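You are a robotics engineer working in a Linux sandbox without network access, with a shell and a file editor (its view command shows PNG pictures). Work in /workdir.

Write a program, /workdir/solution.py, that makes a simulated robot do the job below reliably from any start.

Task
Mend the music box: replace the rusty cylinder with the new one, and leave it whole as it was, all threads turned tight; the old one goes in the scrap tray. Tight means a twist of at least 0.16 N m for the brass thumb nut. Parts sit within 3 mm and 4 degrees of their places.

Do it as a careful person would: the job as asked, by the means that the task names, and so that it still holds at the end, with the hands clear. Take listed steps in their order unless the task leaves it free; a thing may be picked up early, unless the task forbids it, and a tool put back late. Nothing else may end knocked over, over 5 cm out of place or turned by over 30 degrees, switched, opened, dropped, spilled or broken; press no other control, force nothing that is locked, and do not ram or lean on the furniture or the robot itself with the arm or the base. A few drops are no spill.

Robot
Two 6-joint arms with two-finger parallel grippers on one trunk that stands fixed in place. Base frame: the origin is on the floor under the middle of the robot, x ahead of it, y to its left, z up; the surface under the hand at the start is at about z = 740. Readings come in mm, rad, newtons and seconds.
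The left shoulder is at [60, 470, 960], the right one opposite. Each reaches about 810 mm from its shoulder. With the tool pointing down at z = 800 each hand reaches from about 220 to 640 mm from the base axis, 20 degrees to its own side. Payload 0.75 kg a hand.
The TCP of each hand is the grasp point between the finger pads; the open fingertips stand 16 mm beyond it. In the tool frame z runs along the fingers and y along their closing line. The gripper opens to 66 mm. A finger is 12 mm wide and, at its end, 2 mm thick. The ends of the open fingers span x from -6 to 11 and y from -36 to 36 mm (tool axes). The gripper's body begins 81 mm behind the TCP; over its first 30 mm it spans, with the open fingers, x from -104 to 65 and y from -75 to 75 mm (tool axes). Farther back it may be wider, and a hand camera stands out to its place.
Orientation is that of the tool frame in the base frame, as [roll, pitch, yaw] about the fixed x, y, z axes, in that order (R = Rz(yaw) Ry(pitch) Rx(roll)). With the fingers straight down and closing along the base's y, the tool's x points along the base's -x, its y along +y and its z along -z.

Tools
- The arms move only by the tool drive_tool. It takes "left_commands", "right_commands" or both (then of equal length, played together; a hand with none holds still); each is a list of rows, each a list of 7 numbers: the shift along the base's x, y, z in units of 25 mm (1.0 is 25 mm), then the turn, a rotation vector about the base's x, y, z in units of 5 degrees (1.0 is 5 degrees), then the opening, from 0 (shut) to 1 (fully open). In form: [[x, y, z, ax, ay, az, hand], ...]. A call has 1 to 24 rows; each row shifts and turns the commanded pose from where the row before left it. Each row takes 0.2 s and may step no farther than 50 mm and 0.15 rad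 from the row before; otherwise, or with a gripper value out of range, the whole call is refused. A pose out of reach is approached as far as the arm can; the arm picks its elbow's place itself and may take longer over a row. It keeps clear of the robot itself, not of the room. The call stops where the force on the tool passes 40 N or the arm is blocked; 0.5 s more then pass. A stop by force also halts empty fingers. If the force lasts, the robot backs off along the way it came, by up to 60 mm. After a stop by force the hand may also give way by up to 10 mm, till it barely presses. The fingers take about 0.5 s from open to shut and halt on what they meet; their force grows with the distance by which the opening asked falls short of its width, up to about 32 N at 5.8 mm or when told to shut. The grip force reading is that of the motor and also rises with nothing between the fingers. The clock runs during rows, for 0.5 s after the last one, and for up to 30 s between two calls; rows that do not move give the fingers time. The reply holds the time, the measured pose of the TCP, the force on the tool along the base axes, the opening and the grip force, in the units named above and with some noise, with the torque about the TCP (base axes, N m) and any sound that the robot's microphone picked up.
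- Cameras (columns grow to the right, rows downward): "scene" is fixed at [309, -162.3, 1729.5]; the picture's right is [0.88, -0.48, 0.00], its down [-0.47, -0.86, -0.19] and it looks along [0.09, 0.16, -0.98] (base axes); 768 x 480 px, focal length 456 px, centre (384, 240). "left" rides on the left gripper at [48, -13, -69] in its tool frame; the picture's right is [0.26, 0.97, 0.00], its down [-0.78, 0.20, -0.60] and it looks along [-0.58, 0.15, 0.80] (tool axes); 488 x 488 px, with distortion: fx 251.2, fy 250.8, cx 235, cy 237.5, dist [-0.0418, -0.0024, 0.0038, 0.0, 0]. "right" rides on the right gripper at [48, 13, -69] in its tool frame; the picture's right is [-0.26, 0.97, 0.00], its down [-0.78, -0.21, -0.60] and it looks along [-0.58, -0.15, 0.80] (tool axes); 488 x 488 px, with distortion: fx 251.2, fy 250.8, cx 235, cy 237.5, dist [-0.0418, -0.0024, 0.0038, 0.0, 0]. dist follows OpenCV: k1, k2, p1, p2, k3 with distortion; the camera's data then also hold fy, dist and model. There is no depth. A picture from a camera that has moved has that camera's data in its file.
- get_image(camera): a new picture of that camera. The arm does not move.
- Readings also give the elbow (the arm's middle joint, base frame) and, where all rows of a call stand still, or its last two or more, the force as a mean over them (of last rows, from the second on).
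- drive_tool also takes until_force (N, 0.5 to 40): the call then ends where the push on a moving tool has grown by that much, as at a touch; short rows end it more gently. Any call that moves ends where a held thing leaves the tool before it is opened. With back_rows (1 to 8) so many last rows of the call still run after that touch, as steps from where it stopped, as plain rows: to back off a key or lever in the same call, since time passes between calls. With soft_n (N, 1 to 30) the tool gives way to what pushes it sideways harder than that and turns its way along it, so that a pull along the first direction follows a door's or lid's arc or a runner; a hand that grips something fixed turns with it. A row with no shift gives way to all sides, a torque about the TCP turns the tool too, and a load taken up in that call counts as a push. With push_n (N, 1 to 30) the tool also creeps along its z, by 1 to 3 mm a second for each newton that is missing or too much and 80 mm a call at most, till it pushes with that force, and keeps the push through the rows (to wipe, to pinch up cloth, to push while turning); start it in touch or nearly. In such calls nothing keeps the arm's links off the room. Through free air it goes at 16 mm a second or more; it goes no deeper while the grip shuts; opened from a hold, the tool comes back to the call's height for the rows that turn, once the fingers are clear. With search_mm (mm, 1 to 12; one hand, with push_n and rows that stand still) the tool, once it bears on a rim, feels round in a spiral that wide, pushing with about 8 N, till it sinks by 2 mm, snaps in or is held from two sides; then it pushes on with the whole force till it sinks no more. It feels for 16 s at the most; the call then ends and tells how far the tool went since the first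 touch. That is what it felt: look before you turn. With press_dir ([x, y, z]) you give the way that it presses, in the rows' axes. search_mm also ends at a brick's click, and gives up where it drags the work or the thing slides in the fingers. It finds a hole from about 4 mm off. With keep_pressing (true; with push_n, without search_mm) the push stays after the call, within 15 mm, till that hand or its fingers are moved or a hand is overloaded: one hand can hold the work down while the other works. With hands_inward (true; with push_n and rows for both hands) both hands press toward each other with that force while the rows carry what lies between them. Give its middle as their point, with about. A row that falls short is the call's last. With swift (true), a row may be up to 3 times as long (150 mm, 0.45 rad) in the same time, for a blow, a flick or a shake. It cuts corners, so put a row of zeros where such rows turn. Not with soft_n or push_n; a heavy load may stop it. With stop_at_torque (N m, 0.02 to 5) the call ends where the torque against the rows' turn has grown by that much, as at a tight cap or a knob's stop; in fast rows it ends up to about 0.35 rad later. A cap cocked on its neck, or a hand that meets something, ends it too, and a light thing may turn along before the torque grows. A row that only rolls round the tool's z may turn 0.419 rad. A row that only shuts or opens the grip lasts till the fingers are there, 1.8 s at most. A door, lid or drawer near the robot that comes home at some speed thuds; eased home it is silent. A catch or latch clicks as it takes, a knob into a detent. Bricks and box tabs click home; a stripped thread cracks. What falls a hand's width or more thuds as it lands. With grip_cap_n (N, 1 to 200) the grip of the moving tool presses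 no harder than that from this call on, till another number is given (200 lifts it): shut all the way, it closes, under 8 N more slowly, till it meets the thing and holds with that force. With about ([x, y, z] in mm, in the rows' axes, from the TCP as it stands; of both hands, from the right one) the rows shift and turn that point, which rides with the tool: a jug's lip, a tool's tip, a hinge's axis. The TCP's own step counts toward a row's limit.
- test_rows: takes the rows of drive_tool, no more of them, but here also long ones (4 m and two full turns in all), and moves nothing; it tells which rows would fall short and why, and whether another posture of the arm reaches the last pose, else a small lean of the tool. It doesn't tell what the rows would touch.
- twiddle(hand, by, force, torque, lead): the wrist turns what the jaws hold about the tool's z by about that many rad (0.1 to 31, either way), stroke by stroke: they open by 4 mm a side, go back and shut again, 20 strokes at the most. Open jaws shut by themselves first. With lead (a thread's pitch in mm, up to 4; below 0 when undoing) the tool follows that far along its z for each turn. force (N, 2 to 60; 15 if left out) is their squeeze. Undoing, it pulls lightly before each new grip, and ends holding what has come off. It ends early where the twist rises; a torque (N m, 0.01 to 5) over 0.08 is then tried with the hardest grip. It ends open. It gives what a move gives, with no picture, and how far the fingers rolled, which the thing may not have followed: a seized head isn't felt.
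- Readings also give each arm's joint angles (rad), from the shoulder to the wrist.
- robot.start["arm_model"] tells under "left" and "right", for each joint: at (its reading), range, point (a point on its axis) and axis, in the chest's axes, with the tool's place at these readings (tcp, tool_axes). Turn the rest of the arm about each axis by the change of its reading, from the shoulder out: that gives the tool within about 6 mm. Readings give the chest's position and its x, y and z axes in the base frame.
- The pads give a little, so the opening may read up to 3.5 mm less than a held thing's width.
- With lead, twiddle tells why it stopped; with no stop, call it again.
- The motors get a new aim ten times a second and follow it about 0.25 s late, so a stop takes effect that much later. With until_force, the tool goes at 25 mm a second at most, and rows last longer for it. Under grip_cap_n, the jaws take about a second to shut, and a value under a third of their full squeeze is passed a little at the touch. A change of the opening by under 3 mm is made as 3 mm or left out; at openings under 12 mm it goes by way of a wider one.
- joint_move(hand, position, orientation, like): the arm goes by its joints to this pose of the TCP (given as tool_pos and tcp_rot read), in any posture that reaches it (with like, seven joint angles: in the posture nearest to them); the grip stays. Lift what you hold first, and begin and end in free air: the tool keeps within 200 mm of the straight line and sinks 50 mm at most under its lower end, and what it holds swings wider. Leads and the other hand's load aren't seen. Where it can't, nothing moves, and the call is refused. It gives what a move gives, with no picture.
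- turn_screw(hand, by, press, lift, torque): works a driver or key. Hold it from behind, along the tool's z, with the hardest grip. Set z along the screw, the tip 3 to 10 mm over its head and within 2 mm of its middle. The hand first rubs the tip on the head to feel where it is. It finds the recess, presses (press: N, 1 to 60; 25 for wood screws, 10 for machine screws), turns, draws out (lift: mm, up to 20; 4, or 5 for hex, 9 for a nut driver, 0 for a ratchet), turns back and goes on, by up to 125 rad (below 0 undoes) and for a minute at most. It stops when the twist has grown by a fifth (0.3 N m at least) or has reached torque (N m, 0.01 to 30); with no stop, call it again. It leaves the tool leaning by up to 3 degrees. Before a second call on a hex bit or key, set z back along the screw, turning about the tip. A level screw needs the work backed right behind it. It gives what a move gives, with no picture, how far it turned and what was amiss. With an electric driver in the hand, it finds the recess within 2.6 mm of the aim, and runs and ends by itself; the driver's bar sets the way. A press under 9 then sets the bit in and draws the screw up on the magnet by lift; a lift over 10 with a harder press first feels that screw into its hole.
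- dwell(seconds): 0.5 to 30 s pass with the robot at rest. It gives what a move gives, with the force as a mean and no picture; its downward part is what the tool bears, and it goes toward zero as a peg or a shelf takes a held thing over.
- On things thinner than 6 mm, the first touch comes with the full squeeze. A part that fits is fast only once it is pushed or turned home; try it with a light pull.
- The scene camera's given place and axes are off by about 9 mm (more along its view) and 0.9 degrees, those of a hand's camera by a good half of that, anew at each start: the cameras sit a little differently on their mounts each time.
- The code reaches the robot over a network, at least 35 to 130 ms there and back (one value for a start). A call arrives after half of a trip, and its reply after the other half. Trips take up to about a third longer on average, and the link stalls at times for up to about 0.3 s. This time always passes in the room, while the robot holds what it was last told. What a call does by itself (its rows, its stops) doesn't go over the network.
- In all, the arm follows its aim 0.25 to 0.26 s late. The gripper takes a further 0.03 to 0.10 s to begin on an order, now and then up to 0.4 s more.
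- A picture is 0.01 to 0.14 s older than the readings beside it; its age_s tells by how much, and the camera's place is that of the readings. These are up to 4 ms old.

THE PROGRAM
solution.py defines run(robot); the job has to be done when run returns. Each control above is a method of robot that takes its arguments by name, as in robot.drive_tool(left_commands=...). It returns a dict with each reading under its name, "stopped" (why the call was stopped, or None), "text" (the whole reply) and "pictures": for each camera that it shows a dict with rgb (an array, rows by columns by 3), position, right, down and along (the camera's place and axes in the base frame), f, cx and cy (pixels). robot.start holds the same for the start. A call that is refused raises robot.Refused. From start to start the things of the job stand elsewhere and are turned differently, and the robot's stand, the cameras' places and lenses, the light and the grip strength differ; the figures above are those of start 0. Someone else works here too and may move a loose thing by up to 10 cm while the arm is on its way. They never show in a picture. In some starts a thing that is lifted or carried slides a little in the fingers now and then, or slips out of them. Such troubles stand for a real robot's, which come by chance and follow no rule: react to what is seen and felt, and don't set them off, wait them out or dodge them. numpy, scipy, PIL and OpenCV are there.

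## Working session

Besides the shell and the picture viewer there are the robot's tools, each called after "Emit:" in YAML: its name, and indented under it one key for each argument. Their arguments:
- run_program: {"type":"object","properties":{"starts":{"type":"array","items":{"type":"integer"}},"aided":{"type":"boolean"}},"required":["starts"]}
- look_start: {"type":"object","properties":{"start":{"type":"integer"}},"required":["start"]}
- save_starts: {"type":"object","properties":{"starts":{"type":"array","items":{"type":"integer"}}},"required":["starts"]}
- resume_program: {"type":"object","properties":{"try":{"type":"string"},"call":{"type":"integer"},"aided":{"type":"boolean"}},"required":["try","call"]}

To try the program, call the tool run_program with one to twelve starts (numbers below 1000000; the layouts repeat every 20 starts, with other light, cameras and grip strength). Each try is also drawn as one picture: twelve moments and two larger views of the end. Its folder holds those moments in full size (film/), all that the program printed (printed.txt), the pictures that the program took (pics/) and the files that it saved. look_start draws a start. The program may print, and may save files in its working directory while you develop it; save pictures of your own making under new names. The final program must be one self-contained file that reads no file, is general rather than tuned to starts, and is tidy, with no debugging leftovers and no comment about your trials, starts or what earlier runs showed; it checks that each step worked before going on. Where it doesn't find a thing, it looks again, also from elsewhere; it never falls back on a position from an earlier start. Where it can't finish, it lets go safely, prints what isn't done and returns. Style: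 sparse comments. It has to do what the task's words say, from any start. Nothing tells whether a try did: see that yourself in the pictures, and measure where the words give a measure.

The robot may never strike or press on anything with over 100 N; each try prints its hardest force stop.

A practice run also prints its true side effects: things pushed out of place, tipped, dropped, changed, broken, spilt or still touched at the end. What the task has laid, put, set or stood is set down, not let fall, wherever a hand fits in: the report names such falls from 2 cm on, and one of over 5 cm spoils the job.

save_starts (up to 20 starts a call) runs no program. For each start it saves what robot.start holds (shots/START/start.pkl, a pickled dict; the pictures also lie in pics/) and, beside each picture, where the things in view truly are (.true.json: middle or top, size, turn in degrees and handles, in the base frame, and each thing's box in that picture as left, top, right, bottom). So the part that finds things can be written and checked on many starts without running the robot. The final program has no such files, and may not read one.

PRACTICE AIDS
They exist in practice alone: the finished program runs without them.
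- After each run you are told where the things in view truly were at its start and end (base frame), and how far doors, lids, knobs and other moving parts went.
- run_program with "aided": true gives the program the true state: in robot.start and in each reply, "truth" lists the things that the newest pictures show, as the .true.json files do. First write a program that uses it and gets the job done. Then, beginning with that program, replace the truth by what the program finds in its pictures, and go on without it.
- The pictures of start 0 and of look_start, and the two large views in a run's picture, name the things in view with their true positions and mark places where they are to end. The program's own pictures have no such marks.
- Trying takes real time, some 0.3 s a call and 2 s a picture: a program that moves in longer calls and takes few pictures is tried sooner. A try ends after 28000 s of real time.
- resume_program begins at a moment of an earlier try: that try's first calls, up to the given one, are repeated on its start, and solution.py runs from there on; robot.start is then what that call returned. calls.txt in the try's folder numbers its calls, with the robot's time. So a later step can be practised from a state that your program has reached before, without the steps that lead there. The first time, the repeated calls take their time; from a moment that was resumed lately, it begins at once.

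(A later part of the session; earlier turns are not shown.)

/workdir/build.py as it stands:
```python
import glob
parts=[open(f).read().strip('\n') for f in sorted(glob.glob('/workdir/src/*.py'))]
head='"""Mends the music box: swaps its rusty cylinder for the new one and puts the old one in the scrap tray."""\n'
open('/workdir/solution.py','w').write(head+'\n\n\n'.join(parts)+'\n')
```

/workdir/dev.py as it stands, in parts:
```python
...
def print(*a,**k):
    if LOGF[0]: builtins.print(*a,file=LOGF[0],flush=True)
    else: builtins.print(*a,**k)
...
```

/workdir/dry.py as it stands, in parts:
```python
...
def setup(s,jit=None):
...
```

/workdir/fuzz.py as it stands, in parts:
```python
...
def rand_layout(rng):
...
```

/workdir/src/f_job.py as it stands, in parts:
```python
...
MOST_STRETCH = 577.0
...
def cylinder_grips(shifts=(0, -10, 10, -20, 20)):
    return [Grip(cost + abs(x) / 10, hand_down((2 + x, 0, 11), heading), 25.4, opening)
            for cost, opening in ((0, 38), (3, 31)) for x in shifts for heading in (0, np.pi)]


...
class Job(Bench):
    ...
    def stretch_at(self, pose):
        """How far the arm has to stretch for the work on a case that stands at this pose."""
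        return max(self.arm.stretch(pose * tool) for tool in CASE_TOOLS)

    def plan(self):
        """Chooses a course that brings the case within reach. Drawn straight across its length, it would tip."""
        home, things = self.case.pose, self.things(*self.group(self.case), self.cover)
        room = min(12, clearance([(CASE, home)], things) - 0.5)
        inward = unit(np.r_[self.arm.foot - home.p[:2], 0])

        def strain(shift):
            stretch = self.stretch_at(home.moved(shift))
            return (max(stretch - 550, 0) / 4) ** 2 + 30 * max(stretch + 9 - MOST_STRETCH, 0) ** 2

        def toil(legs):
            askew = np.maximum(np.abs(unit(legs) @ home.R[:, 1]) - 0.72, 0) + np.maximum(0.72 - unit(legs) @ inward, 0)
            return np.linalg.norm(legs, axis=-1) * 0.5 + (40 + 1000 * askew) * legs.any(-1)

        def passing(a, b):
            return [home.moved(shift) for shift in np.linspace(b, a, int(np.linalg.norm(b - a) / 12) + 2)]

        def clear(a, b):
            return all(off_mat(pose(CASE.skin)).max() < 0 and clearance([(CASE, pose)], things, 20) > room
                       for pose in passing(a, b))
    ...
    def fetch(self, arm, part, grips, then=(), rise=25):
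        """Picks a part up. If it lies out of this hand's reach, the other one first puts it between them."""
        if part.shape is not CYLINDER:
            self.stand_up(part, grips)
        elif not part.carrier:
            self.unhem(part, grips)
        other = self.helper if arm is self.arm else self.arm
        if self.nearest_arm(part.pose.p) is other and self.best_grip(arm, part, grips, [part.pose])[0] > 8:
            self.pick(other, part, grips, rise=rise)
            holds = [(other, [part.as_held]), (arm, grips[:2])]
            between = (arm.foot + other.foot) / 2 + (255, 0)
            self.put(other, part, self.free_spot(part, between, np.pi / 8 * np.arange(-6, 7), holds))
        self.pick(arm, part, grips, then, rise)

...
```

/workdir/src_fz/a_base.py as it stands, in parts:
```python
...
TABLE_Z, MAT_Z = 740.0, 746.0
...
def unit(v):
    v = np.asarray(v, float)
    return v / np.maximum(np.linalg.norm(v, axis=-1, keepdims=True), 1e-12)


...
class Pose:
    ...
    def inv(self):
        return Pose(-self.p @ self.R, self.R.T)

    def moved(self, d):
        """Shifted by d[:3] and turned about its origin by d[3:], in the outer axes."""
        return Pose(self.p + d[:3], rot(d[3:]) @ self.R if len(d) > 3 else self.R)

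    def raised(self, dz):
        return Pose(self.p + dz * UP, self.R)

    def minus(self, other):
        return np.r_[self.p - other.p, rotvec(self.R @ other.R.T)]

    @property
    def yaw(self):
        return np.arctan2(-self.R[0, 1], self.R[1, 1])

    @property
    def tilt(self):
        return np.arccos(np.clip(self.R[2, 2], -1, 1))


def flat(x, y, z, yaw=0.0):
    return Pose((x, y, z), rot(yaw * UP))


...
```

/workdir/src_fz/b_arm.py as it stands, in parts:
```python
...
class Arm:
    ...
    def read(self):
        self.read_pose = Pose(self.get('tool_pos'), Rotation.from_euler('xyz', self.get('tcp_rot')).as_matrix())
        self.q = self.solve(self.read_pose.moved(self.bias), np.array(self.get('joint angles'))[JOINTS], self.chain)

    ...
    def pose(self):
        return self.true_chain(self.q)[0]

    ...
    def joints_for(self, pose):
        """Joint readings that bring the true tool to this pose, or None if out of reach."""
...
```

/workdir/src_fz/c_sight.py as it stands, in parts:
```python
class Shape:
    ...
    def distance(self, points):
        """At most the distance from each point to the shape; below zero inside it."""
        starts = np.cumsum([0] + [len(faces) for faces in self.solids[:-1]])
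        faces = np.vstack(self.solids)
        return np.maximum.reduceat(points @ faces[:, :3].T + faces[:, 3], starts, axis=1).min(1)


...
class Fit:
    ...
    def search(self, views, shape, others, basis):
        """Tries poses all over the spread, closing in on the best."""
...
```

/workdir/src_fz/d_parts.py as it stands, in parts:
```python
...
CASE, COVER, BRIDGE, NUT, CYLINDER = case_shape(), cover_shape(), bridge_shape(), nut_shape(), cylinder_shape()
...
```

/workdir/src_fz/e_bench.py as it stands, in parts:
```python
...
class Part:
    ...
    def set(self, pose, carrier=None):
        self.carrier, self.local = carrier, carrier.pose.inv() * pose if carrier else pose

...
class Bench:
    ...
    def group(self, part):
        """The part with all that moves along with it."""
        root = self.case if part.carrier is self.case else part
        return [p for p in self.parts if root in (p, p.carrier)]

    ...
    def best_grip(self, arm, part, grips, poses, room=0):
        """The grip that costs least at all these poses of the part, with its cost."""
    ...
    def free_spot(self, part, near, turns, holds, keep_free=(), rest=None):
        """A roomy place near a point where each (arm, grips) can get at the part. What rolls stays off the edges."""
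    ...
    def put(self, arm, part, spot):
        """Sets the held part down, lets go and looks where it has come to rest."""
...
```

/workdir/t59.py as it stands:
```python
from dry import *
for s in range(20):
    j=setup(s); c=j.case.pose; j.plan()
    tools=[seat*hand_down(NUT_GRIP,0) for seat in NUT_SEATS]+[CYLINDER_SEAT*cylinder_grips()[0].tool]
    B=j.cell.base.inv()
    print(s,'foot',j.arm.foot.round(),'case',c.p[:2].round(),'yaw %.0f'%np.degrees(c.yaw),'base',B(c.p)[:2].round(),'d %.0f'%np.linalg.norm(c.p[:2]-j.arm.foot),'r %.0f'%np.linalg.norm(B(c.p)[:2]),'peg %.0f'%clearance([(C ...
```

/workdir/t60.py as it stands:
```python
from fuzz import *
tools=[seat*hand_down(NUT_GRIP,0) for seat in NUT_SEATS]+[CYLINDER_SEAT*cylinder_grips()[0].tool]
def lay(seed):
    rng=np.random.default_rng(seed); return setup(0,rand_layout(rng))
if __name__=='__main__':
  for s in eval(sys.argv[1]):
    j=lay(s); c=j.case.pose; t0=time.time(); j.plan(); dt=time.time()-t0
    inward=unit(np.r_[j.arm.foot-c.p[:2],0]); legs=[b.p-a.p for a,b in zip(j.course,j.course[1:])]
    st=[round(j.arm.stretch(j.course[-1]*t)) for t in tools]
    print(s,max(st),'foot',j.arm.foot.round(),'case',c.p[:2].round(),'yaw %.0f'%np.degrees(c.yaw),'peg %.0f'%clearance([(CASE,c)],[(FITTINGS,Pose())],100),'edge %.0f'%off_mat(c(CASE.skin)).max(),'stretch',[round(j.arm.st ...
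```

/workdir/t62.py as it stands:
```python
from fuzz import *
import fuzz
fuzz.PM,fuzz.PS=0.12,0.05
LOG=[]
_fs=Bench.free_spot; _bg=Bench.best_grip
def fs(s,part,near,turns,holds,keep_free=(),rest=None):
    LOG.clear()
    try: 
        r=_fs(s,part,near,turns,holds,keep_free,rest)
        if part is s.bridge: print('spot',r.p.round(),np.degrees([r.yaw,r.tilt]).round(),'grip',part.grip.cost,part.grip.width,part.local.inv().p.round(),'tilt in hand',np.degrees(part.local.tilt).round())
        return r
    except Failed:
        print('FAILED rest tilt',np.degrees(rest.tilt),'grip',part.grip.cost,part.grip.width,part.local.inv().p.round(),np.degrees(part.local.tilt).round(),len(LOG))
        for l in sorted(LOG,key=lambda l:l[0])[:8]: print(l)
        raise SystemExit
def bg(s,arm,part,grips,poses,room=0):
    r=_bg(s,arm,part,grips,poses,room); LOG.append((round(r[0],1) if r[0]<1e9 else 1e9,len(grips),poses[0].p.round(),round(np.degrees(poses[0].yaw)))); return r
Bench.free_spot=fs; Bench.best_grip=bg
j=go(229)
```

```bash
cd /workdir && export OMP_NUM_THREADS=1; cat > t63.py <<'E'
from fuzz import *
def hand(j):
    j.case.set(j.course[-1]); j.cover.set(flat(22,530,740,0)); 
    j.bridge.set(flat(0,1000,740,0)); [n.set(flat(0,1100,740,0)) for n in j.nuts]
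    part=j.old; grips=cylinder_grips([0]); c,g=j.best_grip(j.arm,part,grips,[part.pose])
    t=part.pose*g.tool; j.arm.q=j.arm.joints_for(t.raised(40)); part.grip=g; part.set(part.pose.raised(40),j.arm)
    between=(j.arm.foot+j.helper.foot)/2+(255,0)
    holds=[(j.arm,[part.as_held]),(j.helper,grips[:2])]
    direct=j.best_grip(j.helper,part,grips,[part.pose.raised(-40)])[0]
    try:
        s=j.free_spot(part,between,np.pi/8*np.arange(-6,7),holds)
        r='spot %s yaw %.0f eff %s'%((s.p[:2]-between).round(),np.degrees(s.yaw),[round(j.best_grip(a,part,g,[s],14)[0]) for a,g in holds])
    except Failed as e: r='NONE'
    d=[CASE.distance(j.case.pose.inv()([np.r_[between+o,760]]))[0] for o in ((0,0),(-20,-35))]
    return 'btw %s case-btw %s yaw %.0f d %s direct %.0f %s'%(between.round(),(j.case.pose.p[:2]-between).round(),np.degrees(j.case.pose.yaw),np.round(d),min(direct,999),r)
if __name__=='__main__':
  for s in eval(sys.argv[1]):
    j=setup(s) if s<20 else setup(0,rand_layout(np.random.default_rng(s)))
    j.plan(); print(s,hand(j),flush=True)
E
timeout 560 python3 t63.py 'range(20)'
```

```text
0 btw [-74. -16.] case-btw [ 78. 184.] yaw -99 d [51. 89.] direct 999 spot [-0. 12.] yaw 171 eff [0, 0]
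1 btw [-90. -57.] case-btw [ 74. 149.] yaw -74 d [52. 81.] direct 999 spot [-32. -19.] yaw -51 eff [0, 0]
2 btw [-47. -29.] case-btw [ 55. 117.] yaw -86 d [ 4. 28.] direct 999 spot [-51. -59.] yaw 161 eff [1, 0]
3 btw [-93. -69.] case-btw [ 83. 143.] yaw -53 d [ 92. 129.] direct 999 spot [ -5. -31.] yaw -8 eff [1, 0]
4 btw [ -83. -166.] case-btw [119. 254.] yaw -46 d [202. 241.] direct 999 spot [-15.  42.] yaw -1 eff [0, 1]
5 btw [-41. -76.] case-btw [ 84. 126.] yaw -87 d [30. 52.] direct 999 spot [-33. -36.] yaw -19 eff [0, 0]
6 btw [-96.  50.] case-btw [ 87. 167.] yaw -44 d [121. 160.] direct 999 spot [46. 18.] yaw -67 eff [0, 1]
7 btw [-96.  21.] case-btw [ 88. 222.] yaw -118 d [ 95. 135.] direct 999 spot [ -2. -25.] yaw -163 eff [1, 0]
8 btw [-100.   -5.] case-btw [ 59. 130.] yaw -49 d [ 70. 108.] direct 999 spot [2. 1.] yaw -4 eff [0, 0]
9 btw [-77.   7.] case-btw [ 76. 193.] yaw -106 d [ 63. 103.] direct 999 spot [  3. -11.] yaw 164 eff [0, 0]
10 btw [-95. -19.] case-btw [ 80. 176.] yaw -89 d [56. 83.] direct 999 spot [-15.  15.] yaw 1 eff [0, 0]
11 btw [-70.  17.] case-btw [ 80. 177.] yaw -107 d [49. 89.] direct 999 spot [ 8. -9.] yaw -174 eff [0, 0]
12 btw [ -44. -105.] case-btw [ 54. 201.] yaw -69 d [62. 94.] direct 999 spot [-6.  5.] yaw 21 eff [0, 0]
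13 btw [-142.  -73.] case-btw [173. 264.] yaw -62 d [217. 251.] direct 999 spot [ 8. -3.] yaw -62 eff [0, 0]
14 btw [-43. -47.] case-btw [ 76. 133.] yaw -69 d [59. 90.] direct 999 spot [5. 7.] yaw -69 eff [0, 0]
15 btw [-92.   2.] case-btw [ 76. 141.] yaw -37 d [ 99. 139.] direct 999 spot [ 6. -6.] yaw -14 eff [0, 0]
16 btw [-85. -32.] case-btw [ 85. 223.] yaw -105 d [ 95. 134.] direct 999 spot [-13.  28.] yaw -172 eff [0, 0]
17 btw [-81. -12.] case-btw [ 83. 164.] yaw -95 d [48. 65.] direct 999 spot [-17.   8.] yaw -5 eff [0, 0]
18 btw [-136.   30.] case-btw [150. 281.] yaw -132 d [166. 206.] direct 999 spot [2. 2.] yaw -87 eff [0, 0]
19 btw [-96.  33.] case-btw [120. 221.] yaw -95 d [ 88. 125.] direct 999 spot [58. -1.] yaw -95 eff [1, 1]
```

```bash
cd /workdir && export OMP_NUM_THREADS=1; sed -i "s/if part is s.bridge: print('spot'/if part is s.bridge: print(file=sys.stderr,*('spot'/; s/np.degrees(part.local.tilt).round())$/np.degrees(part.local.tilt).round()))/" t62.py; sed -i "s/print('FAILED rest/print(file=sys.stderr,*('FAILED rest/; s/,len(LOG))$/,len(LOG)))/; s/\[:8\]: print(l)/[:8]: print(l,file=sys.stderr)/" t62.py; timeout 200 python3 t62.py 2>&1 | grep -v travel | tail -30
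```

```text
spot [106. 320. 746.] [-71.   0.] grip 0 11.4 [-0. -0. 28.] tilt in hand 180.0
spot [108. 284. 759.] [-89. 108.] grip 18 46.8 [-71.  10.   3.] tilt in hand 71.0
FAILED rest tilt 29.793818212321362 grip 0 46.8 [70. 10.  2.] 109.0 692
(np.float64(65.0), 1, array([127., 308., 754.]), 91)
(np.float64(67.1), 1, array([127., 296., 754.]), 91)
(np.float64(145.0), 1, array([139., 296., 754.]), 91)
(np.float64(147.0), 1, array([139., 308., 754.]), 91)
(np.float64(155.6), 1, array([139., 284., 754.]), 91)
(np.float64(161.8), 1, array([ 85., 346., 754.]), -59)
(np.float64(169.2), 1, array([127., 284., 754.]), 91)
(np.float64(203.2), 1, array([127., 320., 754.]), 91)
```

```bash
cd /workdir && export OMP_NUM_THREADS=1; timeout 570 python3 t63.py 'range(1000,1250)' > v/h1.txt; wc -l v/h1.txt; python3 - <<'E'
import re
L=[]
for l in open('/workdir/v/h1.txt'):
    m=re.search(r' d \[(.*?)\]',l); d=[float(x) for x in m.group(1).split()]
    L.append((d[1],l.strip()))
for d,l in sorted(L)[:22]: print(l)
print([l for d,l in L if 'NONE' in l and d>40])
E
```

```text
250 v/h1.txt
1017 btw [-7. 22.] case-btw [-0. 97.] yaw -94 d [-14. -10.] direct 999 NONE
1079 btw [-4. 49.] case-btw [ 5. 98.] yaw -81 d [-14.   9.] direct 999 spot [-58. -53.] yaw 9 eff [2, 0]
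1029 btw [-62.  22.] case-btw [48. 90.] yaw -87 d [-7. 15.] direct 999 spot [-60. -14.] yaw -42 eff [4, 4]
1245 btw [-31.  61.] case-btw [ 40. 111.] yaw -84 d [-8. 20.] direct 999 spot [-55. -53.] yaw 163 eff [1, 0]
1000 btw [-40.  41.] case-btw [ 30. 126.] yaw -91 d [ 7. 26.] direct 999 spot [-46. -45.] yaw -24 eff [2, 0]
1054 btw [-48.  56.] case-btw [ 46. 127.] yaw -97 d [10. 26.] direct 999 spot [-50. -60.] yaw -165 eff [1, 0]
1164 btw [-38. -28.] case-btw [ 40. 107.] yaw -78 d [ 2. 29.] direct 999 spot [-36. -48.] yaw 169 eff [1, 0]
1083 btw [-70. -22.] case-btw [ 69. 104.] yaw -89 d [11. 31.] direct 999 spot [-52. -54.] yaw -44 eff [1, 0]
1067 btw [-54.  54.] case-btw [ 60. 121.] yaw -99 d [10. 34.] direct 999 spot [-44. -58.] yaw -167 eff [1, 0]
1133 btw [-22.  10.] case-btw [ 32. 117.] yaw -72 d [ 7. 36.] direct 999 spot [-40. -26.] yaw -27 eff [1, 0]
1215 btw [-73.   2.] case-btw [ 60. 109.] yaw -83 d [13. 37.] direct 999 spot [-49.   6.] yaw -38 eff [0, 0]
1069 btw [-37.  46.] case-btw [ 46. 121.] yaw -77 d [12. 39.] direct 999 spot [-25. -50.] yaw 170 eff [1, 0]
1236 btw [-78.  58.] case-btw [ 44. 104.] yaw -75 d [10. 39.] direct 999 spot [-32. -50.] yaw -30 eff [1, 0]
1128 btw [-14. -53.] case-btw [ 30. 145.] yaw -113 d [ 9. 42.] direct 999 spot [-36. -47.] yaw 179 eff [1, 0]
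1031 btw [-50.  53.] case-btw [ 28. 107.] yaw -65 d [11. 43.] direct 999 spot [-48. -57.] yaw -178 eff [1, 0]
1024 btw [-25.  19.] case-btw [ 32. 151.] yaw -94 d [10. 46.] direct 999 spot [-37. -23.] yaw -4 eff [0, 0]
1048 btw [-11.  16.] case-btw [ 32. 127.] yaw -70 d [15. 46.] direct 999 spot [-27. -32.] yaw 155 eff [0, 0]
1061 btw [-78. -45.] case-btw [ 71. 122.] yaw -82 d [27. 52.] direct 999 spot [-20. -43.] yaw 166 eff [0, 0]
1044 btw [-55. -21.] case-btw [ 58. 139.] yaw -88 d [19. 53.] direct 999 spot [-55.  17.] yaw -21 eff [0, 0]
1025 btw [-59. -26.] case-btw [ 53. 111.] yaw -72 d [25. 54.] direct 999 spot [-51.  34.] yaw -27 eff [0, 0]
1146 btw [-105.   53.] case-btw [ 84. 143.] yaw -87 d [31. 55.] direct 999 spot [-29.  -9.] yaw -87 eff [0, 0]
1039 btw [-49. -17.] case-btw [ 53. 131.] yaw -74 d [27. 56.] direct 999 spot [-49.  13.] yaw -7 eff [0, 0]
[]
```

```bash
cd /workdir && cat ed.py | head -20; python3 - <<'E'
p='/workdir/src/f_job.py'; s=open(p).read()
def sub(a,b):
    global s
    assert s.count(a)==1,a
    s=s.replace(a,b)
sub('''    def plan(self):
''','''    @property
    def between(self):
        """About where one hand puts a thing down for the other."""
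        return (self.arm.foot + self.helper.foot) / 2 + (255, 0)

    def plan(self):
''')
sub('''        inward = unit(np.r_[self.arm.foot - home.p[:2], 0])

        def strain(shift):
            stretch = self.stretch_at(home.moved(shift))
            return (max(stretch - 550, 0) / 4) ** 2 + 30 * max(stretch + 9 - MOST_STRETCH, 0) ** 2
''','''        inward = unit(np.r_[self.arm.foot - home.p[:2], 0])
        handover = np.r_[self.between - (20, 35), MAT_Z + 14]

        def strain(shift):
            stretch = self.stretch_at(home.moved(shift))
            in_the_way = max(25 - CASE.distance(home.inv()([handover - shift]))[0], 0)
            return (max(stretch - 550, 0) / 4) ** 2 + 30 * max(stretch + 9 - MOST_STRETCH, 0) ** 2 + in_the_way ** 2
''')
sub('''            between = (arm.foot + other.foot) / 2 + (255, 0)
            self.put(other, part, self.free_spot(part, between, np.pi / 8 * np.arange(-6, 7), holds))
''','''            self.put(other, part, self.free_spot(part, self.between, np.pi / 8 * np.arange(-6, 7), holds))
''')
open(p,'w').write(s)
E
export OMP_NUM_THREADS=1; python3 t63.py '[1017,1079,1029,1245,1000,2,5]'; python3 t60.py '[1017,1079,1029,1245]'; python3 fuzz.py '[144]' | grep -v travel; grep -n "def distance" -A14 src/a_base.py
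```

```text
def sub(f,a,b):
    f='/workdir/src/'+f if not f.startswith('/') else f
    s=open(f).read(); assert s.count(a)==1,(f,a[:60],s.count(a)); open(f,'w').write(s.replace(a,b))
def swap(f,start,end,b):
    f='/workdir/src/'+f; s=open(f).read(); assert s.count(start)==1,(start,s.count(start)); i=s.index(start); k=s.index(end,i+1) if end else len(s)
    open(f,'w').write(s[:i]+b+s[k:])
1017 btw [-7. 22.] case-btw [ 24. 129.] yaw -94 d [-6. 24.] direct 999 spot [-43. -38.] yaw 153 eff [0, 0]
1079 btw [-4. 49.] case-btw [  5. 114.] yaw -81 d [-6. 25.] direct 999 spot [-58. -41.] yaw 9 eff [1, 0]
1029 btw [-62.  22.] case-btw [ 64. 106.] yaw -87 d [10. 31.] direct 999 spot [-36. -14.] yaw -42 eff [0, 0]
1245 btw [-31.  61.] case-btw [ 40. 119.] yaw -84 d [-5. 28.] direct 999 spot [-43. -53.] yaw -174 eff [2, 1]
1000 btw [-40.  41.] case-btw [ 30. 126.] yaw -91 d [ 7. 26.] direct 999 spot [-46. -45.] yaw -24 eff [2, 0]
2 btw [-47. -29.] case-btw [ 55. 117.] yaw -86 d [ 4. 28.] direct 999 spot [-51. -59.] yaw 161 eff [1, 0]
5 btw [-41. -76.] case-btw [ 84. 126.] yaw -87 d [30. 52.] direct 999 spot [-33. -36.] yaw -19 eff [0, 0]
1017 553 foot [-285.  491.] case [49. 23.] yaw -94 peg 52 edge -63 stretch [532, 654, 664] -> [422, 531, 553] [-32. 128.](in 0.93 y 0.31) 1s
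1079 540 foot [-282.  519.] case [ 16. 115.] yaw -81 peg 46 edge -86 stretch [447, 588, 572] -> [402, 540, 529] [-16.  48.](in 0.95 y 0.16) 1s
1029 554 foot [-295.  492.] case [ 1. 80.] yaw -87 peg 28 edge -113 stretch [458, 591, 586] -> [424, 552, 554] [ 0. 48.](in 0.81 y 0.05) 1s
1245 550 foot [-298.  531.] case [89. 68.] yaw -84 peg 95 edge -19 stretch [553, 685, 683] -> [421, 549, 550] [-80. 112.](in 1.00 y 0.49) 1s
144 ok | moved thumb nut [ 51. 305.] t0; slip thumb nut [ 88. 208.] t71 |  28s
```

```bash
cd /workdir && export OMP_NUM_THREADS=1; python3 t59.py | cut -c1-220 | awk '{print $1, $(NF-9), $(NF-8), $(NF-7),$(NF-6), $(NF-5), $(NF-4), $(NF-3), $(NF-2), $(NF-1), $NF}'; python3 build.py && wc solution.py && awk 'length>120' solution.py | wc -l && python3 -m py_compile solution.py && cp solution.py cand_084.py; head -40 solution.py
```

```text
0 593, 627] -> [423, 505, 550] [0. 0.] [-24. 96.]
1 620, 602] -> [421, 556, 548] [0. 0.] [-16. 72.]
2 656, 664] -> [426, 552, 556] [0. 0.] [-80. 72.]
3 606, 549] -> [397, 555, 501] [0. 0.] [-32. 40.]
4 529, 492] -> [377, 529, 492] [0. 0.] [0. 0.]
5 551, 561] -> [431, 551, 561] [0. 0.] [0. 0.]
6 609, 543] -> [393, 554, 489] [0. 0.] [-40. 40.]
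7 542, 621] -> [449, 468, 555] [0. 0.] [-24. 80.]
8 648, 579] -> [393, 553, 486] [0. 0.] [-64. 72.]
9 652, 699] -> [427, 490, 549] [0. 0.] [-64. 160.]
10 526, 553] -> [422, 526, 553] [0. 0.] [0. 0.]
11 592, 641] -> [433, 498, 555] [0. 0.] [-32. 96.]
12 491, 476] -> [352, 491, 476] [0. 0.] [0. 0.]
13 557, 560] -> [430, 557, 560] [0. 0.] [0. 0.]
14 594, 568] -> [409, 555, 530] [0. 0.] [-24. 32.]
15 605, 520] -> [395, 555, 470] [0. 0.] [-40. 32.]
16 650, 704] -> [435, 487, 554] [0. 0.] [-72. 160.]
17 626] -> [425, 521, 555] [0. 0.] [ 0. 112.]
18 569, 672] -> [497, 452, 567] [0. 0.] [-16. 160.]
19 595, 641] -> [431, 506, 557] [0. 0.] [-56. 72.]
  2086  12861 104529 solution.py
0
"""Mends the music box: swaps its rusty cylinder for the new one and puts the old one in the scrap tray."""
import collections
import contextlib
import functools
import itertools

import cv2
import numpy as np
from scipy.spatial import ConvexHull, cKDTree
from scipy.spatial.transform import Rotation

TABLE_Z, MAT_Z = 740.0, 746.0
MAT_CENTRE = np.array([0.0, 10.0, MAT_Z])
MAT_HALF = np.array([180.0, 430.0])
MAT_COLOUR = np.array([0.88, 1.0, 1.3])
PITCH = 20.0
FULL_OPEN = 66.0
JOINTS = [0, 1, 3, 4, 5, 6]
UP = np.array([0.0, 0.0, 1.0])
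FINGER = [(-2, 0, 16), (9, 0, 16), (-2, 3, 16), (9, 3, 16), (-10, 0, -20), (11, 0, -5), (12.5, 10, -5),
          (-12, 4, -50), (18, 3, -50), (18, 32, -45), (-12, 32, -45)]
KNUCKLE = list(itertools.product((-12, 19), (4, 60), (-33, -57))) + [(25, 4, -45), (25, 60, -45)]


class Failed(Exception):
    """A step could not be done."""


def rot(v):
    return cv2.Rodrigues(np.asarray(v, float))[0]


def rotvec(R):
    return Rotation.from_matrix(R).as_rotvec()


def unit(v):
    v = np.asarray(v, float)
    return v / np.maximum(np.linalg.norm(v, axis=-1, keepdims=True), 1e-12)
```

Emit:
run_program:
  starts: [524,525,526,527,528,529,530,531,532,533,534,535]

```text
start 524: the program ran to its end; ended at 1151 s after 895 calls; force stops 0; side effects: none; picture: runs/084_start524/film.png
truly, at the start (base frame, mm): walnut music box case middle [446.0, 239.0, 788.0], turned -47.0 degrees; new cylinder middle [345.0, -46.0, 760.0], turned 13.0 degrees; steel bridge middle [447.0, 255.0, 830.0], turned -47.0 degrees; glazed cover middle [438.0, 246.0, 832.0], turned -47.0 degrees; brass thumb nut middle [392.0, 315.0, 836.0], turned -47.0 degrees; brass thumb nut middle [503.0, 194.0, 836.0], turned -47.0 degrees; rusty cylinder middle [447.0, 255.0, 815.0], turned -47.0 degrees; scrap tray top [480.0, -95.0, 750.0], turned -91.0 degrees; scrap tray middle [480.0, -95.0, 759.0], turned -91.0 degrees; blue craft board middle [401.0, 169.0, 755.0], turned -91.0 degrees
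truly, at the end (base frame, mm): walnut music box case middle [442.0, 238.0, 788.0], turned -47.0 degrees; new cylinder middle [444.0, 254.0, 815.0], turned -48.0 degrees; steel bridge middle [443.0, 254.0, 830.0], turned -48.0 degrees; glazed cover middle [436.0, 246.0, 832.0], turned -48.0 degrees; brass thumb nut middle [389.0, 315.0, 836.0], turned -167.0 degrees; brass thumb nut middle [500.0, 194.0, 836.0], turned -175.0 degrees; rusty cylinder middle [479.0, -94.0, 764.0], turned -92.0 degrees; scrap tray top [480.0, -95.0, 750.0], turned -91.0 degrees; blue craft board middle [401.0, 169.0, 755.0], turned -91.0 degrees; scrap tray middle [480.0, -95.0, 759.0], turned -91.0 degrees; keepsake box middle [595.0, -450.0, 764.0], turned -90.0 degrees
The music box is mended and the rusty cylinder is in the scrap tray.

start 525: the program ran to its end; ended at 1257 s after 963 calls; force stops 0; side effects: none; picture: runs/084_start525/film.png
truly, at the start (base frame, mm): walnut music box case middle [395.0, 128.0, 788.0], turned -85.0 degrees; new cylinder middle [319.0, -145.0, 760.0], turned 133.0 degrees; steel bridge middle [406.0, 139.0, 830.0], turned -85.0 degrees; glazed cover middle [394.0, 138.0, 832.0], turned -85.0 degrees; brass thumb nut middle [400.0, 221.0, 836.0], turned -85.0 degrees; brass thumb nut middle [413.0, 58.0, 836.0], turned -85.0 degrees; rusty cylinder middle [406.0, 139.0, 815.0], turned -85.0 degrees; scrap tray top [449.0, -162.0, 750.0], turned -88.0 degrees; scrap tray middle [449.0, -162.0, 759.0], turned -88.0 degrees; blue craft board middle [353.0, 96.0, 755.0], turned -88.0 degrees; music box leaflet middle [692.0, 96.0, 873.0], turned -86.0 degrees
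truly, at the end (base frame, mm): walnut music box case middle [394.0, 128.0, 788.0], turned -85.0 degrees; new cylinder middle [405.0, 140.0, 815.0], turned -85.0 degrees; steel bridge middle [405.0, 139.0, 830.0], turned -85.0 degrees; glazed cover middle [394.0, 138.0, 832.0], turned -85.0 degrees; brass thumb nut middle [398.0, 222.0, 836.0], turned 151.0 degrees; brass thumb nut middle [412.0, 58.0, 836.0], turned 135.0 degrees; rusty cylinder middle [450.0, -161.0, 764.0], turned -88.0 degrees; scrap tray top [450.0, -162.0, 750.0], turned -88.0 degrees; scrap tray middle [450.0, -162.0, 759.0], turned -88.0 degrees; blue craft board middle [354.0, 96.0, 755.0], turned -88.0 degrees; keepsake box middle [545.0, -500.0, 764.0], turned -90.0 degrees
The music box is mended and the rusty cylinder is in the scrap tray.

start 526: the program ran to its end; ended at 1233 s after 1048 calls; force stops 0; side effects: none; picture: runs/084_start526/film.png
truly, at the start (base frame, mm): walnut music box case middle [452.0, 112.0, 788.0], turned -45.0 degrees; new cylinder middle [348.0, -296.0, 760.0], turned -22.0 degrees; steel bridge middle [453.0, 128.0, 830.0], turned -45.0 degrees; glazed cover middle [444.0, 120.0, 832.0], turned -45.0 degrees; brass thumb nut middle [395.0, 186.0, 836.0], turned -45.0 degrees; brass thumb nut middle [510.0, 70.0, 836.0], turned -45.0 degrees; rusty cylinder middle [453.0, 128.0, 815.0], turned -45.0 degrees; scrap tray top [488.0, -310.0, 750.0], turned -91.0 degrees; blue craft board middle [410.0, -46.0, 755.0], turned -91.0 degrees; scrap tray middle [488.0, -310.0, 759.0], turned -91.0 degrees
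truly, at the end (base frame, mm): walnut music box case middle [452.0, 113.0, 788.0], turned -46.0 degrees; new cylinder middle [453.0, 129.0, 815.0], turned -46.0 degrees; steel bridge middle [454.0, 129.0, 830.0], turned -46.0 degrees; glazed cover middle [445.0, 121.0, 832.0], turned -46.0 degrees; brass thumb nut middle [396.0, 188.0, 836.0], turned -154.0 degrees; brass thumb nut middle [511.0, 71.0, 836.0], turned -158.0 degrees; rusty cylinder middle [488.0, -309.0, 765.0], turned -92.0 degrees; scrap tray top [488.0, -310.0, 750.0], turned -91.0 degrees; scrap tray middle [488.0, -310.0, 759.0], turned -91.0 degrees; blue craft board middle [410.0, -46.0, 755.0], turned -91.0 degrees
The music box is mended and the rusty cylinder is in the scrap tray.

start 527: the program ran to its end; ended at 1223 s after 1010 calls; force stops 0; side effects: none; picture: runs/084_start527/film.png
truly, at the start (base frame, mm): walnut music box case middle [425.0, 127.0, 788.0], turned -119.0 degrees; new cylinder middle [349.0, -260.0, 760.0], turned 134.0 degrees; steel bridge middle [440.0, 130.0, 830.0], turned -119.0 degrees; glazed cover middle [430.0, 136.0, 832.0], turned -119.0 degrees; brass thumb nut middle [480.0, 202.0, 836.0], turned -119.0 degrees; brass thumb nut middle [401.0, 58.0, 836.0], turned -119.0 degrees; rusty cylinder middle [440.0, 130.0, 815.0], turned -119.0 degrees; scrap tray top [491.0, -281.0, 750.0], turned -91.0 degrees; blue craft board middle [411.0, -17.0, 755.0], turned -91.0 degrees; scrap tray middle [491.0, -281.0, 759.0], turned -91.0 degrees; music box leaflet middle [740.0, 18.0, 873.0], turned -91.0 degrees
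truly, at the end (base frame, mm): walnut music box case middle [428.0, 127.0, 788.0], turned -119.0 degrees; new cylinder middle [444.0, 130.0, 815.0], turned -119.0 degrees; steel bridge middle [444.0, 130.0, 830.0], turned -119.0 degrees; glazed cover middle [434.0, 136.0, 832.0], turned -119.0 degrees; brass thumb nut middle [484.0, 202.0, 836.0], turned 132.0 degrees; brass thumb nut middle [404.0, 59.0, 836.0], turned 111.0 degrees; rusty cylinder middle [491.0, -281.0, 765.0], turned -91.0 degrees; scrap tray top [492.0, -281.0, 750.0], turned -91.0 degrees; scrap tray middle [492.0, -281.0, 759.0], turned -91.0 degrees; blue craft board middle [413.0, -18.0, 755.0], turned -91.0 degrees
The music box is mended and the rusty cylinder is in the scrap tray.

start 528: the program ran to its end; ended at 1225 s after 1023 calls; force stops 0; side effects: none; picture: runs/084_start528/film.png
truly, at the start (base frame, mm): walnut music box case middle [445.0, 50.0, 788.0], turned -50.0 degrees; new cylinder middle [350.0, -207.0, 760.0], turned 157.0 degrees; steel bridge middle [447.0, 66.0, 830.0], turned -50.0 degrees; glazed cover middle [438.0, 58.0, 832.0], turned -50.0 degrees; brass thumb nut middle [394.0, 128.0, 836.0], turned -50.0 degrees; brass thumb nut middle [500.0, 3.0, 836.0], turned -50.0 degrees; rusty cylinder middle [447.0, 66.0, 815.0], turned -50.0 degrees; scrap tray top [499.0, -247.0, 750.0], turned -90.0 degrees; blue craft board middle [415.0, 15.0, 755.0], turned -90.0 degrees; scrap tray middle [499.0, -247.0, 759.0], turned -90.0 degrees
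truly, at the end (base frame, mm): walnut music box case middle [445.0, 51.0, 788.0], turned -50.0 degrees; new cylinder middle [448.0, 66.0, 815.0], turned -50.0 degrees; steel bridge middle [448.0, 66.0, 830.0], turned -50.0 degrees; glazed cover middle [439.0, 58.0, 832.0], turned -50.0 degrees; brass thumb nut middle [395.0, 129.0, 836.0], turned -165.0 degrees; brass thumb nut middle [501.0, 4.0, 836.0], turned -163.0 degrees; rusty cylinder middle [498.0, -248.0, 765.0], turned -91.0 degrees; scrap tray top [499.0, -247.0, 750.0], turned -90.0 degrees; scrap tray middle [499.0, -247.0, 759.0], turned -90.0 degrees; blue craft board middle [415.0, 15.0, 755.0], turned -90.0 degrees
The music box is mended and the rusty cylinder is in the scrap tray.

start 529: the program ran to its end; ended at 1754 s after 1311 calls; force stops 0; side effects: none; picture: runs/084_start529/film.png
truly, at the start (base frame, mm): walnut music box case middle [452.0, 23.0, 788.0], turned -106.0 degrees; new cylinder middle [339.0, -237.0, 760.0], turned 46.0 degrees; steel bridge middle [467.0, 30.0, 830.0], turned -106.0 degrees; glazed cover middle [455.0, 33.0, 832.0], turned -106.0 degrees; brass thumb nut middle [490.0, 108.0, 836.0], turned -106.0 degrees; brass thumb nut middle [444.0, -49.0, 836.0], turned -106.0 degrees; rusty cylinder middle [467.0, 30.0, 815.0], turned -106.0 degrees; scrap tray top [478.0, -259.0, 750.0], turned -90.0 degrees; blue craft board middle [392.0, 3.0, 755.0], turned -90.0 degrees; scrap tray middle [478.0, -259.0, 759.0], turned -90.0 degrees; music box leaflet middle [712.0, -5.0, 873.0], turned -86.0 degrees
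truly, at the end (base frame, mm): walnut music box case middle [453.0, 23.0, 788.0], turned -106.0 degrees; new cylinder middle [467.0, 30.0, 815.0], turned -106.0 degrees; steel bridge middle [467.0, 29.0, 830.0], turned -106.0 degrees; glazed cover middle [456.0, 32.0, 832.0], turned -106.0 degrees; brass thumb nut middle [490.0, 108.0, 836.0], turned 131.0 degrees; brass thumb nut middle [444.0, -49.0, 836.0], turned 140.0 degrees; rusty cylinder middle [463.0, -257.0, 765.0], turned 88.0 degrees; scrap tray top [478.0, -259.0, 750.0], turned -90.0 degrees; scrap tray middle [478.0, -259.0, 759.0], turned -90.0 degrees; blue craft board middle [393.0, 3.0, 755.0], turned -90.0 degrees
Starting the step over: the thumb nut has slipped from the fingers
Starting the step over: the thumb nut has slipped from the fingers
Starting the step over: the new cylinder has slipped from the fingers
Starting the step over: the thumb nut has slipped from the fingers
The music box is mended and the rusty cylinder is in the scrap tray.

start 530: the program ran to its end; ended at 1326 s after 1081 calls; force stops 0; side effects: none; picture: runs/084_start530/film.png
truly, at the start (base frame, mm): walnut music box case middle [398.0, 159.0, 788.0], turned -90.0 degrees; new cylinder middle [356.0, -232.0, 760.0], turned -18.0 degrees; steel bridge middle [410.0, 170.0, 830.0], turned -90.0 degrees; glazed cover middle [398.0, 170.0, 832.0], turned -90.0 degrees; brass thumb nut middle [410.0, 252.0, 836.0], turned -90.0 degrees; brass thumb nut middle [410.0, 88.0, 836.0], turned -90.0 degrees; rusty cylinder middle [410.0, 170.0, 815.0], turned -90.0 degrees; scrap tray top [491.0, -241.0, 750.0], turned -91.0 degrees; blue craft board middle [411.0, 23.0, 755.0],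 turned -91.0 degrees; scrap tray middle [491.0, -241.0, 759.0], turned -91.0 degrees; music box leaflet middle [758.0, 62.0, 873.0], turned -79.0 degrees
truly, at the end (base frame, mm): walnut music box case middle [397.0, 160.0, 788.0], turned -90.0 degrees; new cylinder middle [409.0, 171.0, 815.0], turned -90.0 degrees; steel bridge middle [409.0, 170.0, 830.0], turned -90.0 degrees; glazed cover middle [396.0, 171.0, 832.0], turned -90.0 degrees; brass thumb nut middle [409.0, 252.0, 836.0], turned 135.0 degrees; brass thumb nut middle [408.0, 88.0, 836.0], turned -114.0 degrees; rusty cylinder middle [489.0, -239.0, 765.0], turned 89.0 degrees; scrap tray top [492.0, -241.0, 750.0], turned -91.0 degrees; scrap tray middle [492.0, -241.0, 759.0], turned -91.0 degrees; blue craft board middle [412.0, 23.0, 755.0], turned -91.0 degrees
Starting the step over: the left hand does not get round the thumb nut
The music box is mended and the rusty cylinder is in the scrap tray.

start 531: the program ran to its end; ended at 1412 s after 1149 calls; force stops 0; side effects: none; picture: runs/084_start531/film.png
truly, at the start (base frame, mm): walnut music box case middle [422.0, 77.0, 788.0], turned -106.0 degrees; new cylinder middle [341.0, -237.0, 760.0], turned -83.0 degrees; steel bridge middle [436.0, 84.0, 830.0], turned -106.0 degrees; glazed cover middle [425.0, 87.0, 832.0], turned -106.0 degrees; brass thumb nut middle [458.0, 163.0, 836.0], turned -106.0 degrees; brass thumb nut middle [414.0, 5.0, 836.0], turned -106.0 degrees; rusty cylinder middle [436.0, 84.0, 815.0], turned -106.0 degrees; scrap tray top [472.0, -264.0, 750.0], turned -90.0 degrees; blue craft board middle [385.0, -3.0, 755.0], turned -90.0 degrees; scrap tray middle [472.0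, -264.0, 759.0], turned -90.0 degrees; music box leaflet middle [741.0, -46.0, 873.0], turned -99.0 degrees
truly, at the end (base frame, mm): walnut music box case middle [424.0, 78.0, 788.0], turned -105.0 degrees; new cylinder middle [438.0, 84.0, 815.0], turned -105.0 degrees; steel bridge middle [438.0, 84.0, 830.0], turned -106.0 degrees; glazed cover middle [427.0, 88.0, 832.0], turned -106.0 degrees; brass thumb nut middle [460.0, 163.0, 836.0], turned 125.0 degrees; brass thumb nut middle [416.0, 5.0, 836.0], turned -113.0 degrees; rusty cylinder middle [474.0, -263.0, 765.0], turned -90.0 degrees; scrap tray top [472.0, -264.0, 750.0], turned -90.0 degrees; scrap tray middle [472.0, -264.0, 759.0], turned -90.0 degrees; blue craft board middle [385.0, -3.0, 755.0], turned -90.0 degrees
Starting the step over: the bridge has slipped from the fingers
Starting the step over: the thumb nut has slipped from the fingers
Starting the step over: the cover has slipped from the fingers
The music box is mended and the rusty cylinder is in the scrap tray.

start 532: the program ran to its end; ended at 1136 s after 902 calls; force stops 0; side effects: none; picture: runs/084_start532/film.png
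truly, at the start (base frame, mm): walnut music box case middle [369.0, 196.0, 788.0], turned -68.0 degrees; new cylinder middle [282.0, -122.0, 767.0], turned -89.0 degrees; steel bridge middle [377.0, 211.0, 830.0], turned -68.0 degrees; glazed cover middle [365.0, 206.0, 832.0], turned -68.0 degrees; brass thumb nut middle [345.0, 286.0, 836.0], turned -68.0 degrees; brass thumb nut middle [408.0, 135.0, 836.0], turned -68.0 degrees; rusty cylinder middle [377.0, 211.0, 815.0], turned -68.0 degrees; scrap tray top [431.0, -89.0, 750.0], turned 120.0 degrees; scrap tray middle [431.0, -89.0, 759.0], turned 120.0 degrees; blue craft board middle [357.0, 119.0, 755.0], turned -89.0 degrees; music box leaflet middle [684.0, 63.0, 873.0], turned -96.0 degrees
truly, at the end (base frame, mm): walnut music box case middle [368.0, 197.0, 788.0], turned -67.0 degrees; new cylinder middle [374.0, 212.0, 815.0], turned -67.0 degrees; steel bridge middle [374.0, 212.0, 830.0], turned -67.0 degrees; glazed cover middle [363.0, 207.0, 832.0], turned -67.0 degrees; brass thumb nut middle [342.0, 287.0, 836.0], turned -179.0 degrees; brass thumb nut middle [407.0, 136.0, 836.0], turned 170.0 degrees; rusty cylinder middle [432.0, -87.0, 765.0], turned -60.0 degrees; scrap tray top [431.0, -89.0, 750.0], turned 120.0 degrees; blue craft board middle [357.0, 119.0, 755.0], turned -89.0 degrees; scrap tray middle [431.0, -89.0, 759.0], turned 120.0 degrees; keepsake box middle [545.0, -500.0, 764.0], turned -90.0 degrees
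The music box is mended and the rusty cylinder is in the scrap tray.

start 533: the program ran to its end; ended at 1398 s after 1075 calls; force stops 0; side effects: none; picture: runs/084_start533/film.png
truly, at the start (base frame, mm): walnut music box case middle [493.0, 255.0, 788.0], turned -62.0 degrees; new cylinder middle [378.0, -158.0, 767.0], turned -90.0 degrees; steel bridge middle [499.0, 270.0, 830.0], turned -62.0 degrees; glazed cover middle [488.0, 264.0, 832.0], turned -62.0 degrees; brass thumb nut middle [461.0, 342.0, 836.0], turned -62.0 degrees; brass thumb nut middle [537.0, 197.0, 836.0], turned -62.0 degrees; rusty cylinder middle [499.0, 270.0, 815.0], turned -62.0 degrees; scrap tray top [543.0, -179.0, 750.0], turned -90.0 degrees; blue craft board middle [457.0, 83.0, 755.0], turned -90.0 degrees; scrap tray middle [543.0, -179.0, 759.0], turned -90.0 degrees
truly, at the end (base frame, mm): walnut music box case middle [493.0, 255.0, 788.0], turned -62.0 degrees; new cylinder middle [499.0, 270.0, 815.0], turned -62.0 degrees; steel bridge middle [500.0, 270.0, 830.0], turned -62.0 degrees; glazed cover middle [489.0, 264.0, 832.0], turned -62.0 degrees; brass thumb nut middle [461.0, 343.0, 836.0], turned 161.0 degrees; brass thumb nut middle [538.0, 198.0, 836.0], turned -174.0 degrees; rusty cylinder middle [544.0, -182.0, 765.0], turned -90.0 degrees; scrap tray top [544.0, -179.0, 750.0], turned -90.0 degrees; scrap tray middle [544.0, -179.0, 759.0], turned -90.0 degrees; blue craft board middle [458.0, 83.0, 755.0], turned -90.0 degrees
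Starting the step over: the left hand does not get round the bridge
The music box is mended and the rusty cylinder is in the scrap tray.

start 534: the program ran to its end; ended at 1289 s after 1019 calls; force stops 0; side effects: none; picture: runs/084_start534/film.png
truly, at the start (base frame, mm): walnut music box case middle [417.0, 97.0, 788.0], turned -68.0 degrees; new cylinder middle [279.0, -179.0, 767.0], turned -89.0 degrees; steel bridge middle [424.0, 111.0, 830.0], turned -68.0 degrees; glazed cover middle [413.0, 106.0, 832.0], turned -68.0 degrees; brass thumb nut middle [394.0, 187.0, 836.0], turned -68.0 degrees; brass thumb nut middle [455.0, 35.0, 836.0], turned -68.0 degrees; rusty cylinder middle [424.0, 111.0, 815.0], turned -68.0 degrees; blue craft board middle [357.0, 62.0, 755.0], turned -89.0 degrees; scrap tray middle [444.0, -200.0, 759.0], turned -89.0 degrees; music box leaflet middle [704.0, 123.0, 873.0], turned -77.0 degrees
truly, at the end (base frame, mm): walnut music box case middle [418.0, 98.0, 788.0], turned -68.0 degrees; new cylinder middle [426.0, 111.0, 815.0], turned -68.0 degrees; steel bridge middle [425.0, 112.0, 830.0], turned -69.0 degrees; glazed cover middle [414.0, 107.0, 832.0], turned -68.0 degrees; brass thumb nut middle [395.0, 188.0, 836.0], turned 173.0 degrees; brass thumb nut middle [455.0, 36.0, 836.0], turned 168.0 degrees; rusty cylinder middle [444.0, -197.0, 765.0], turned -89.0 degrees; scrap tray top [444.0, -200.0, 750.0], turned -90.0 degrees; scrap tray middle [444.0, -200.0, 759.0], turned -90.0 degrees; blue craft board middle [357.0, 62.0, 755.0], turned -90.0 degrees; keepsake box middle [545.0, -550.0, 764.0], turned -90.0 degrees
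The music box is mended and the rusty cylinder is in the scrap tray.

start 535: the program ran to its end; ended at 1401 s after 1111 calls; force stops 0; side effects: none; picture: runs/084_start535/film.png
truly, at the start (base frame, mm): walnut music box case middle [439.0, 102.0, 788.0], turned -37.0 degrees; new cylinder middle [361.0, -274.0, 760.0], turned -104.0 degrees; steel bridge middle [438.0, 118.0, 830.0], turned -37.0 degrees; glazed cover middle [431.0, 109.0, 832.0], turned -37.0 degrees; brass thumb nut middle [372.0, 167.0, 836.0], turned -37.0 degrees; brass thumb nut middle [504.0, 69.0, 836.0], turned -37.0 degrees; rusty cylinder middle [438.0, 118.0, 815.0], turned -37.0 degrees; scrap tray top [492.0, -254.0, 750.0], turned -90.0 degrees; blue craft board middle [407.0, 8.0, 755.0], turned -90.0 degrees; scrap tray middle [492.0, -254.0, 759.0], turned -90.0 degrees
truly, at the end (base frame, mm): walnut music box case middle [438.0, 104.0, 788.0], turned -36.0 degrees; new cylinder middle [437.0, 119.0, 815.0], turned -36.0 degrees; steel bridge middle [436.0, 119.0, 830.0], turned -36.0 degrees; glazed cover middle [430.0, 110.0, 832.0], turned -36.0 degrees; brass thumb nut middle [370.0, 168.0, 836.0], turned -156.0 degrees; brass thumb nut middle [503.0, 71.0, 836.0], turned -38.0 degrees; rusty cylinder middle [498.0, -253.0, 765.0], turned -91.0 degrees; scrap tray top [492.0, -254.0, 750.0], turned -90.0 degrees; scrap tray middle [492.0, -254.0, 759.0], turned -90.0 degrees; blue craft board middle [407.0, 8.0, 755.0], turned -90.0 degrees
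Starting the step over: the left hand does not get round the thumb nut
The music box is mended and the rusty cylinder is in the scrap tray.
```

```bash
cd /workdir; cat digest.py | head -60; ls runs/084_start530; head -c 1500 runs/084_start530/calls.txt; cat runs/084_start530/printed.txt
```

```text
"""short digest of a run's log: python3 digest.py 029_start200"""
import sys,re,glob
for pat in sys.argv[1:]:
  for d in sorted(glob.glob(f'/workdir/runs/{pat}*')):
    print('=====',d[14:]); out=[]
    for l in open(d+'/log.txt'):
        l=l.rstrip()
        m=re.match(r'   fit v(\d+) (.{8}) s(\S+) share (\S+) n +(\d+) d (.*)',l)
        if m:
            d_=[float(x) for x in m[6].replace('|','').split()]; s=float(m[3]); sh=float(m[4])
            if s!=5 and s!=1.5 and (max(map(abs,d_[:3]))>4 or max(map(abs,d_[3:]))>4 or sh<.27): out.append('[v%s %s s%g %.2f %s]'%(m[1],m[2].strip(),s,sh,' '.join('%.0f'%x for x in d_)))
        elif l.startswith('== checkpoint'): w=l.split(); print(w[2],w[4],' '.join(out),end=' | '); out=[]
        elif 'stopped' in l and 'torque' not in l: out.append('STOP '+l.split()[0]+l[l.index('stopped')+7:][:70])
        elif l.startswith(' > reach_for'): out.append('R')
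        elif l.startswith(' > find'): out.append('FIND')
        elif l.startswith(' < creep'):
            x=float(l.split()[-1])
            if abs(x)>1.5: out.append('left%.1f'%x)
        elif l.startswith('height'): out.append('h%.1f'%float(l.split()[1]))
        elif l.startswith('twists'): out.append('tw'+' '.join(l[l.index('[')+1:l.index(']')].split()[-3:])+' g'+l.split()[-1])
        elif l.startswith('  look'):
            w=l.split()
            if int(w[3])<100 or float(w[4])<.75: out.append('(%s grid %s %s)'%(w[1],w[3],w[4]))
        elif l.startswith('! examine'): out.append('ex '+' '.join(l[10:l.index('[')].split()[-3:]))
        elif l.startswith('! found'): out.append('' if 'tilt 0' in l or l.endswith('tilt 1') else l)
        elif l.startswith('! installed'): out.append('off'+l.split()[-5]+'/'+l.split()[-3])
        elif l.startswith('! case'): out.append('case'+'/'.join(re.findall(r'0\.\d+',l)))
        elif l.startswith(('FAILED','step','!')): out.append(l)
    print(' '.join(out))
calls.txt
film
film.png
pics
printed.txt
solution.py
1 2.2 s drive_tool
2 3.2 s drive_tool
3 3.2 s get_image
4 5.3 s drive_tool
5 6.2 s drive_tool
6 6.3 s get_image
7 9.7 s drive_tool
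8 10.6 s drive_tool
9 10.7 s get_image
10 12.7 s drive_tool
11 13.7 s drive_tool
12 13.7 s get_image
13 16.1 s drive_tool
14 16.1 s get_image
15 18.2 s drive_tool
16 18.2 s get_image
17 21.2 s drive_tool
18 21.3 s get_image
19 27.0 s drive_tool
20 28.1 s drive_tool
21 28.2 s get_image
22 32.3 s drive_tool
23 32.4 s get_image
24 34.7 s drive_tool
25 34.7 s get_image
26 38.2 s drive_tool
27 38.2 s get_image
28 44.4 s drive_tool
29 45.7 s drive_tool
30 45.8 s get_image
31 48.8 s drive_tool
32 51.1 s drive_tool
33 51.2 s get_image
34 53.4 s drive_tool
35 53.5 s get_image
36 56.8 s drive_tool
37 56.9 s get_image
38 62.8 s drive_tool
39 63.9 s drive_tool
40 64.0 s get_image
41 68.5 s drive_tool
42 68.5 s get_image
43 70.2 s drive_tool
44 70.2 s get_image
45 72.1 s drive_tool
46 72.9 s drive_tool
47 73.7 s drive_tool
48 74.4 s drive_tool
49 75.2 s drive_tool
50 75.9 s drive_tool
51 76.7 s drive_tool
52 78.2 s drive_tool
53 78.2 s get_image
54 80.5 s drive_tool
55 82.6 s drive_tool
56 89.3 s drive_tool
57 94.7 s drive_tool
58 96.2 s drive_tool
59 98.4 s drive_tool
60 98.5 s get_image
61 100.4 s drive_tool
62 101.2 s drive_tool
63 101.9 s drive_tool
64 102.7 s drive_tool
65 103.5 s drive_tool
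66 104.2 s drive_tool
67 105.0 s drive_tool
68 105.7 s drive_tool
69 106.5 s drive_tool
70 107.2 s drive_tool
71 108.2 s drive_tool
72 109.7 s drive_tool
73 110.7 s dStarting the step over: the left hand does not get round the thumb nut
The music box is mended and the rusty cylinder is in the scrap tray.
```

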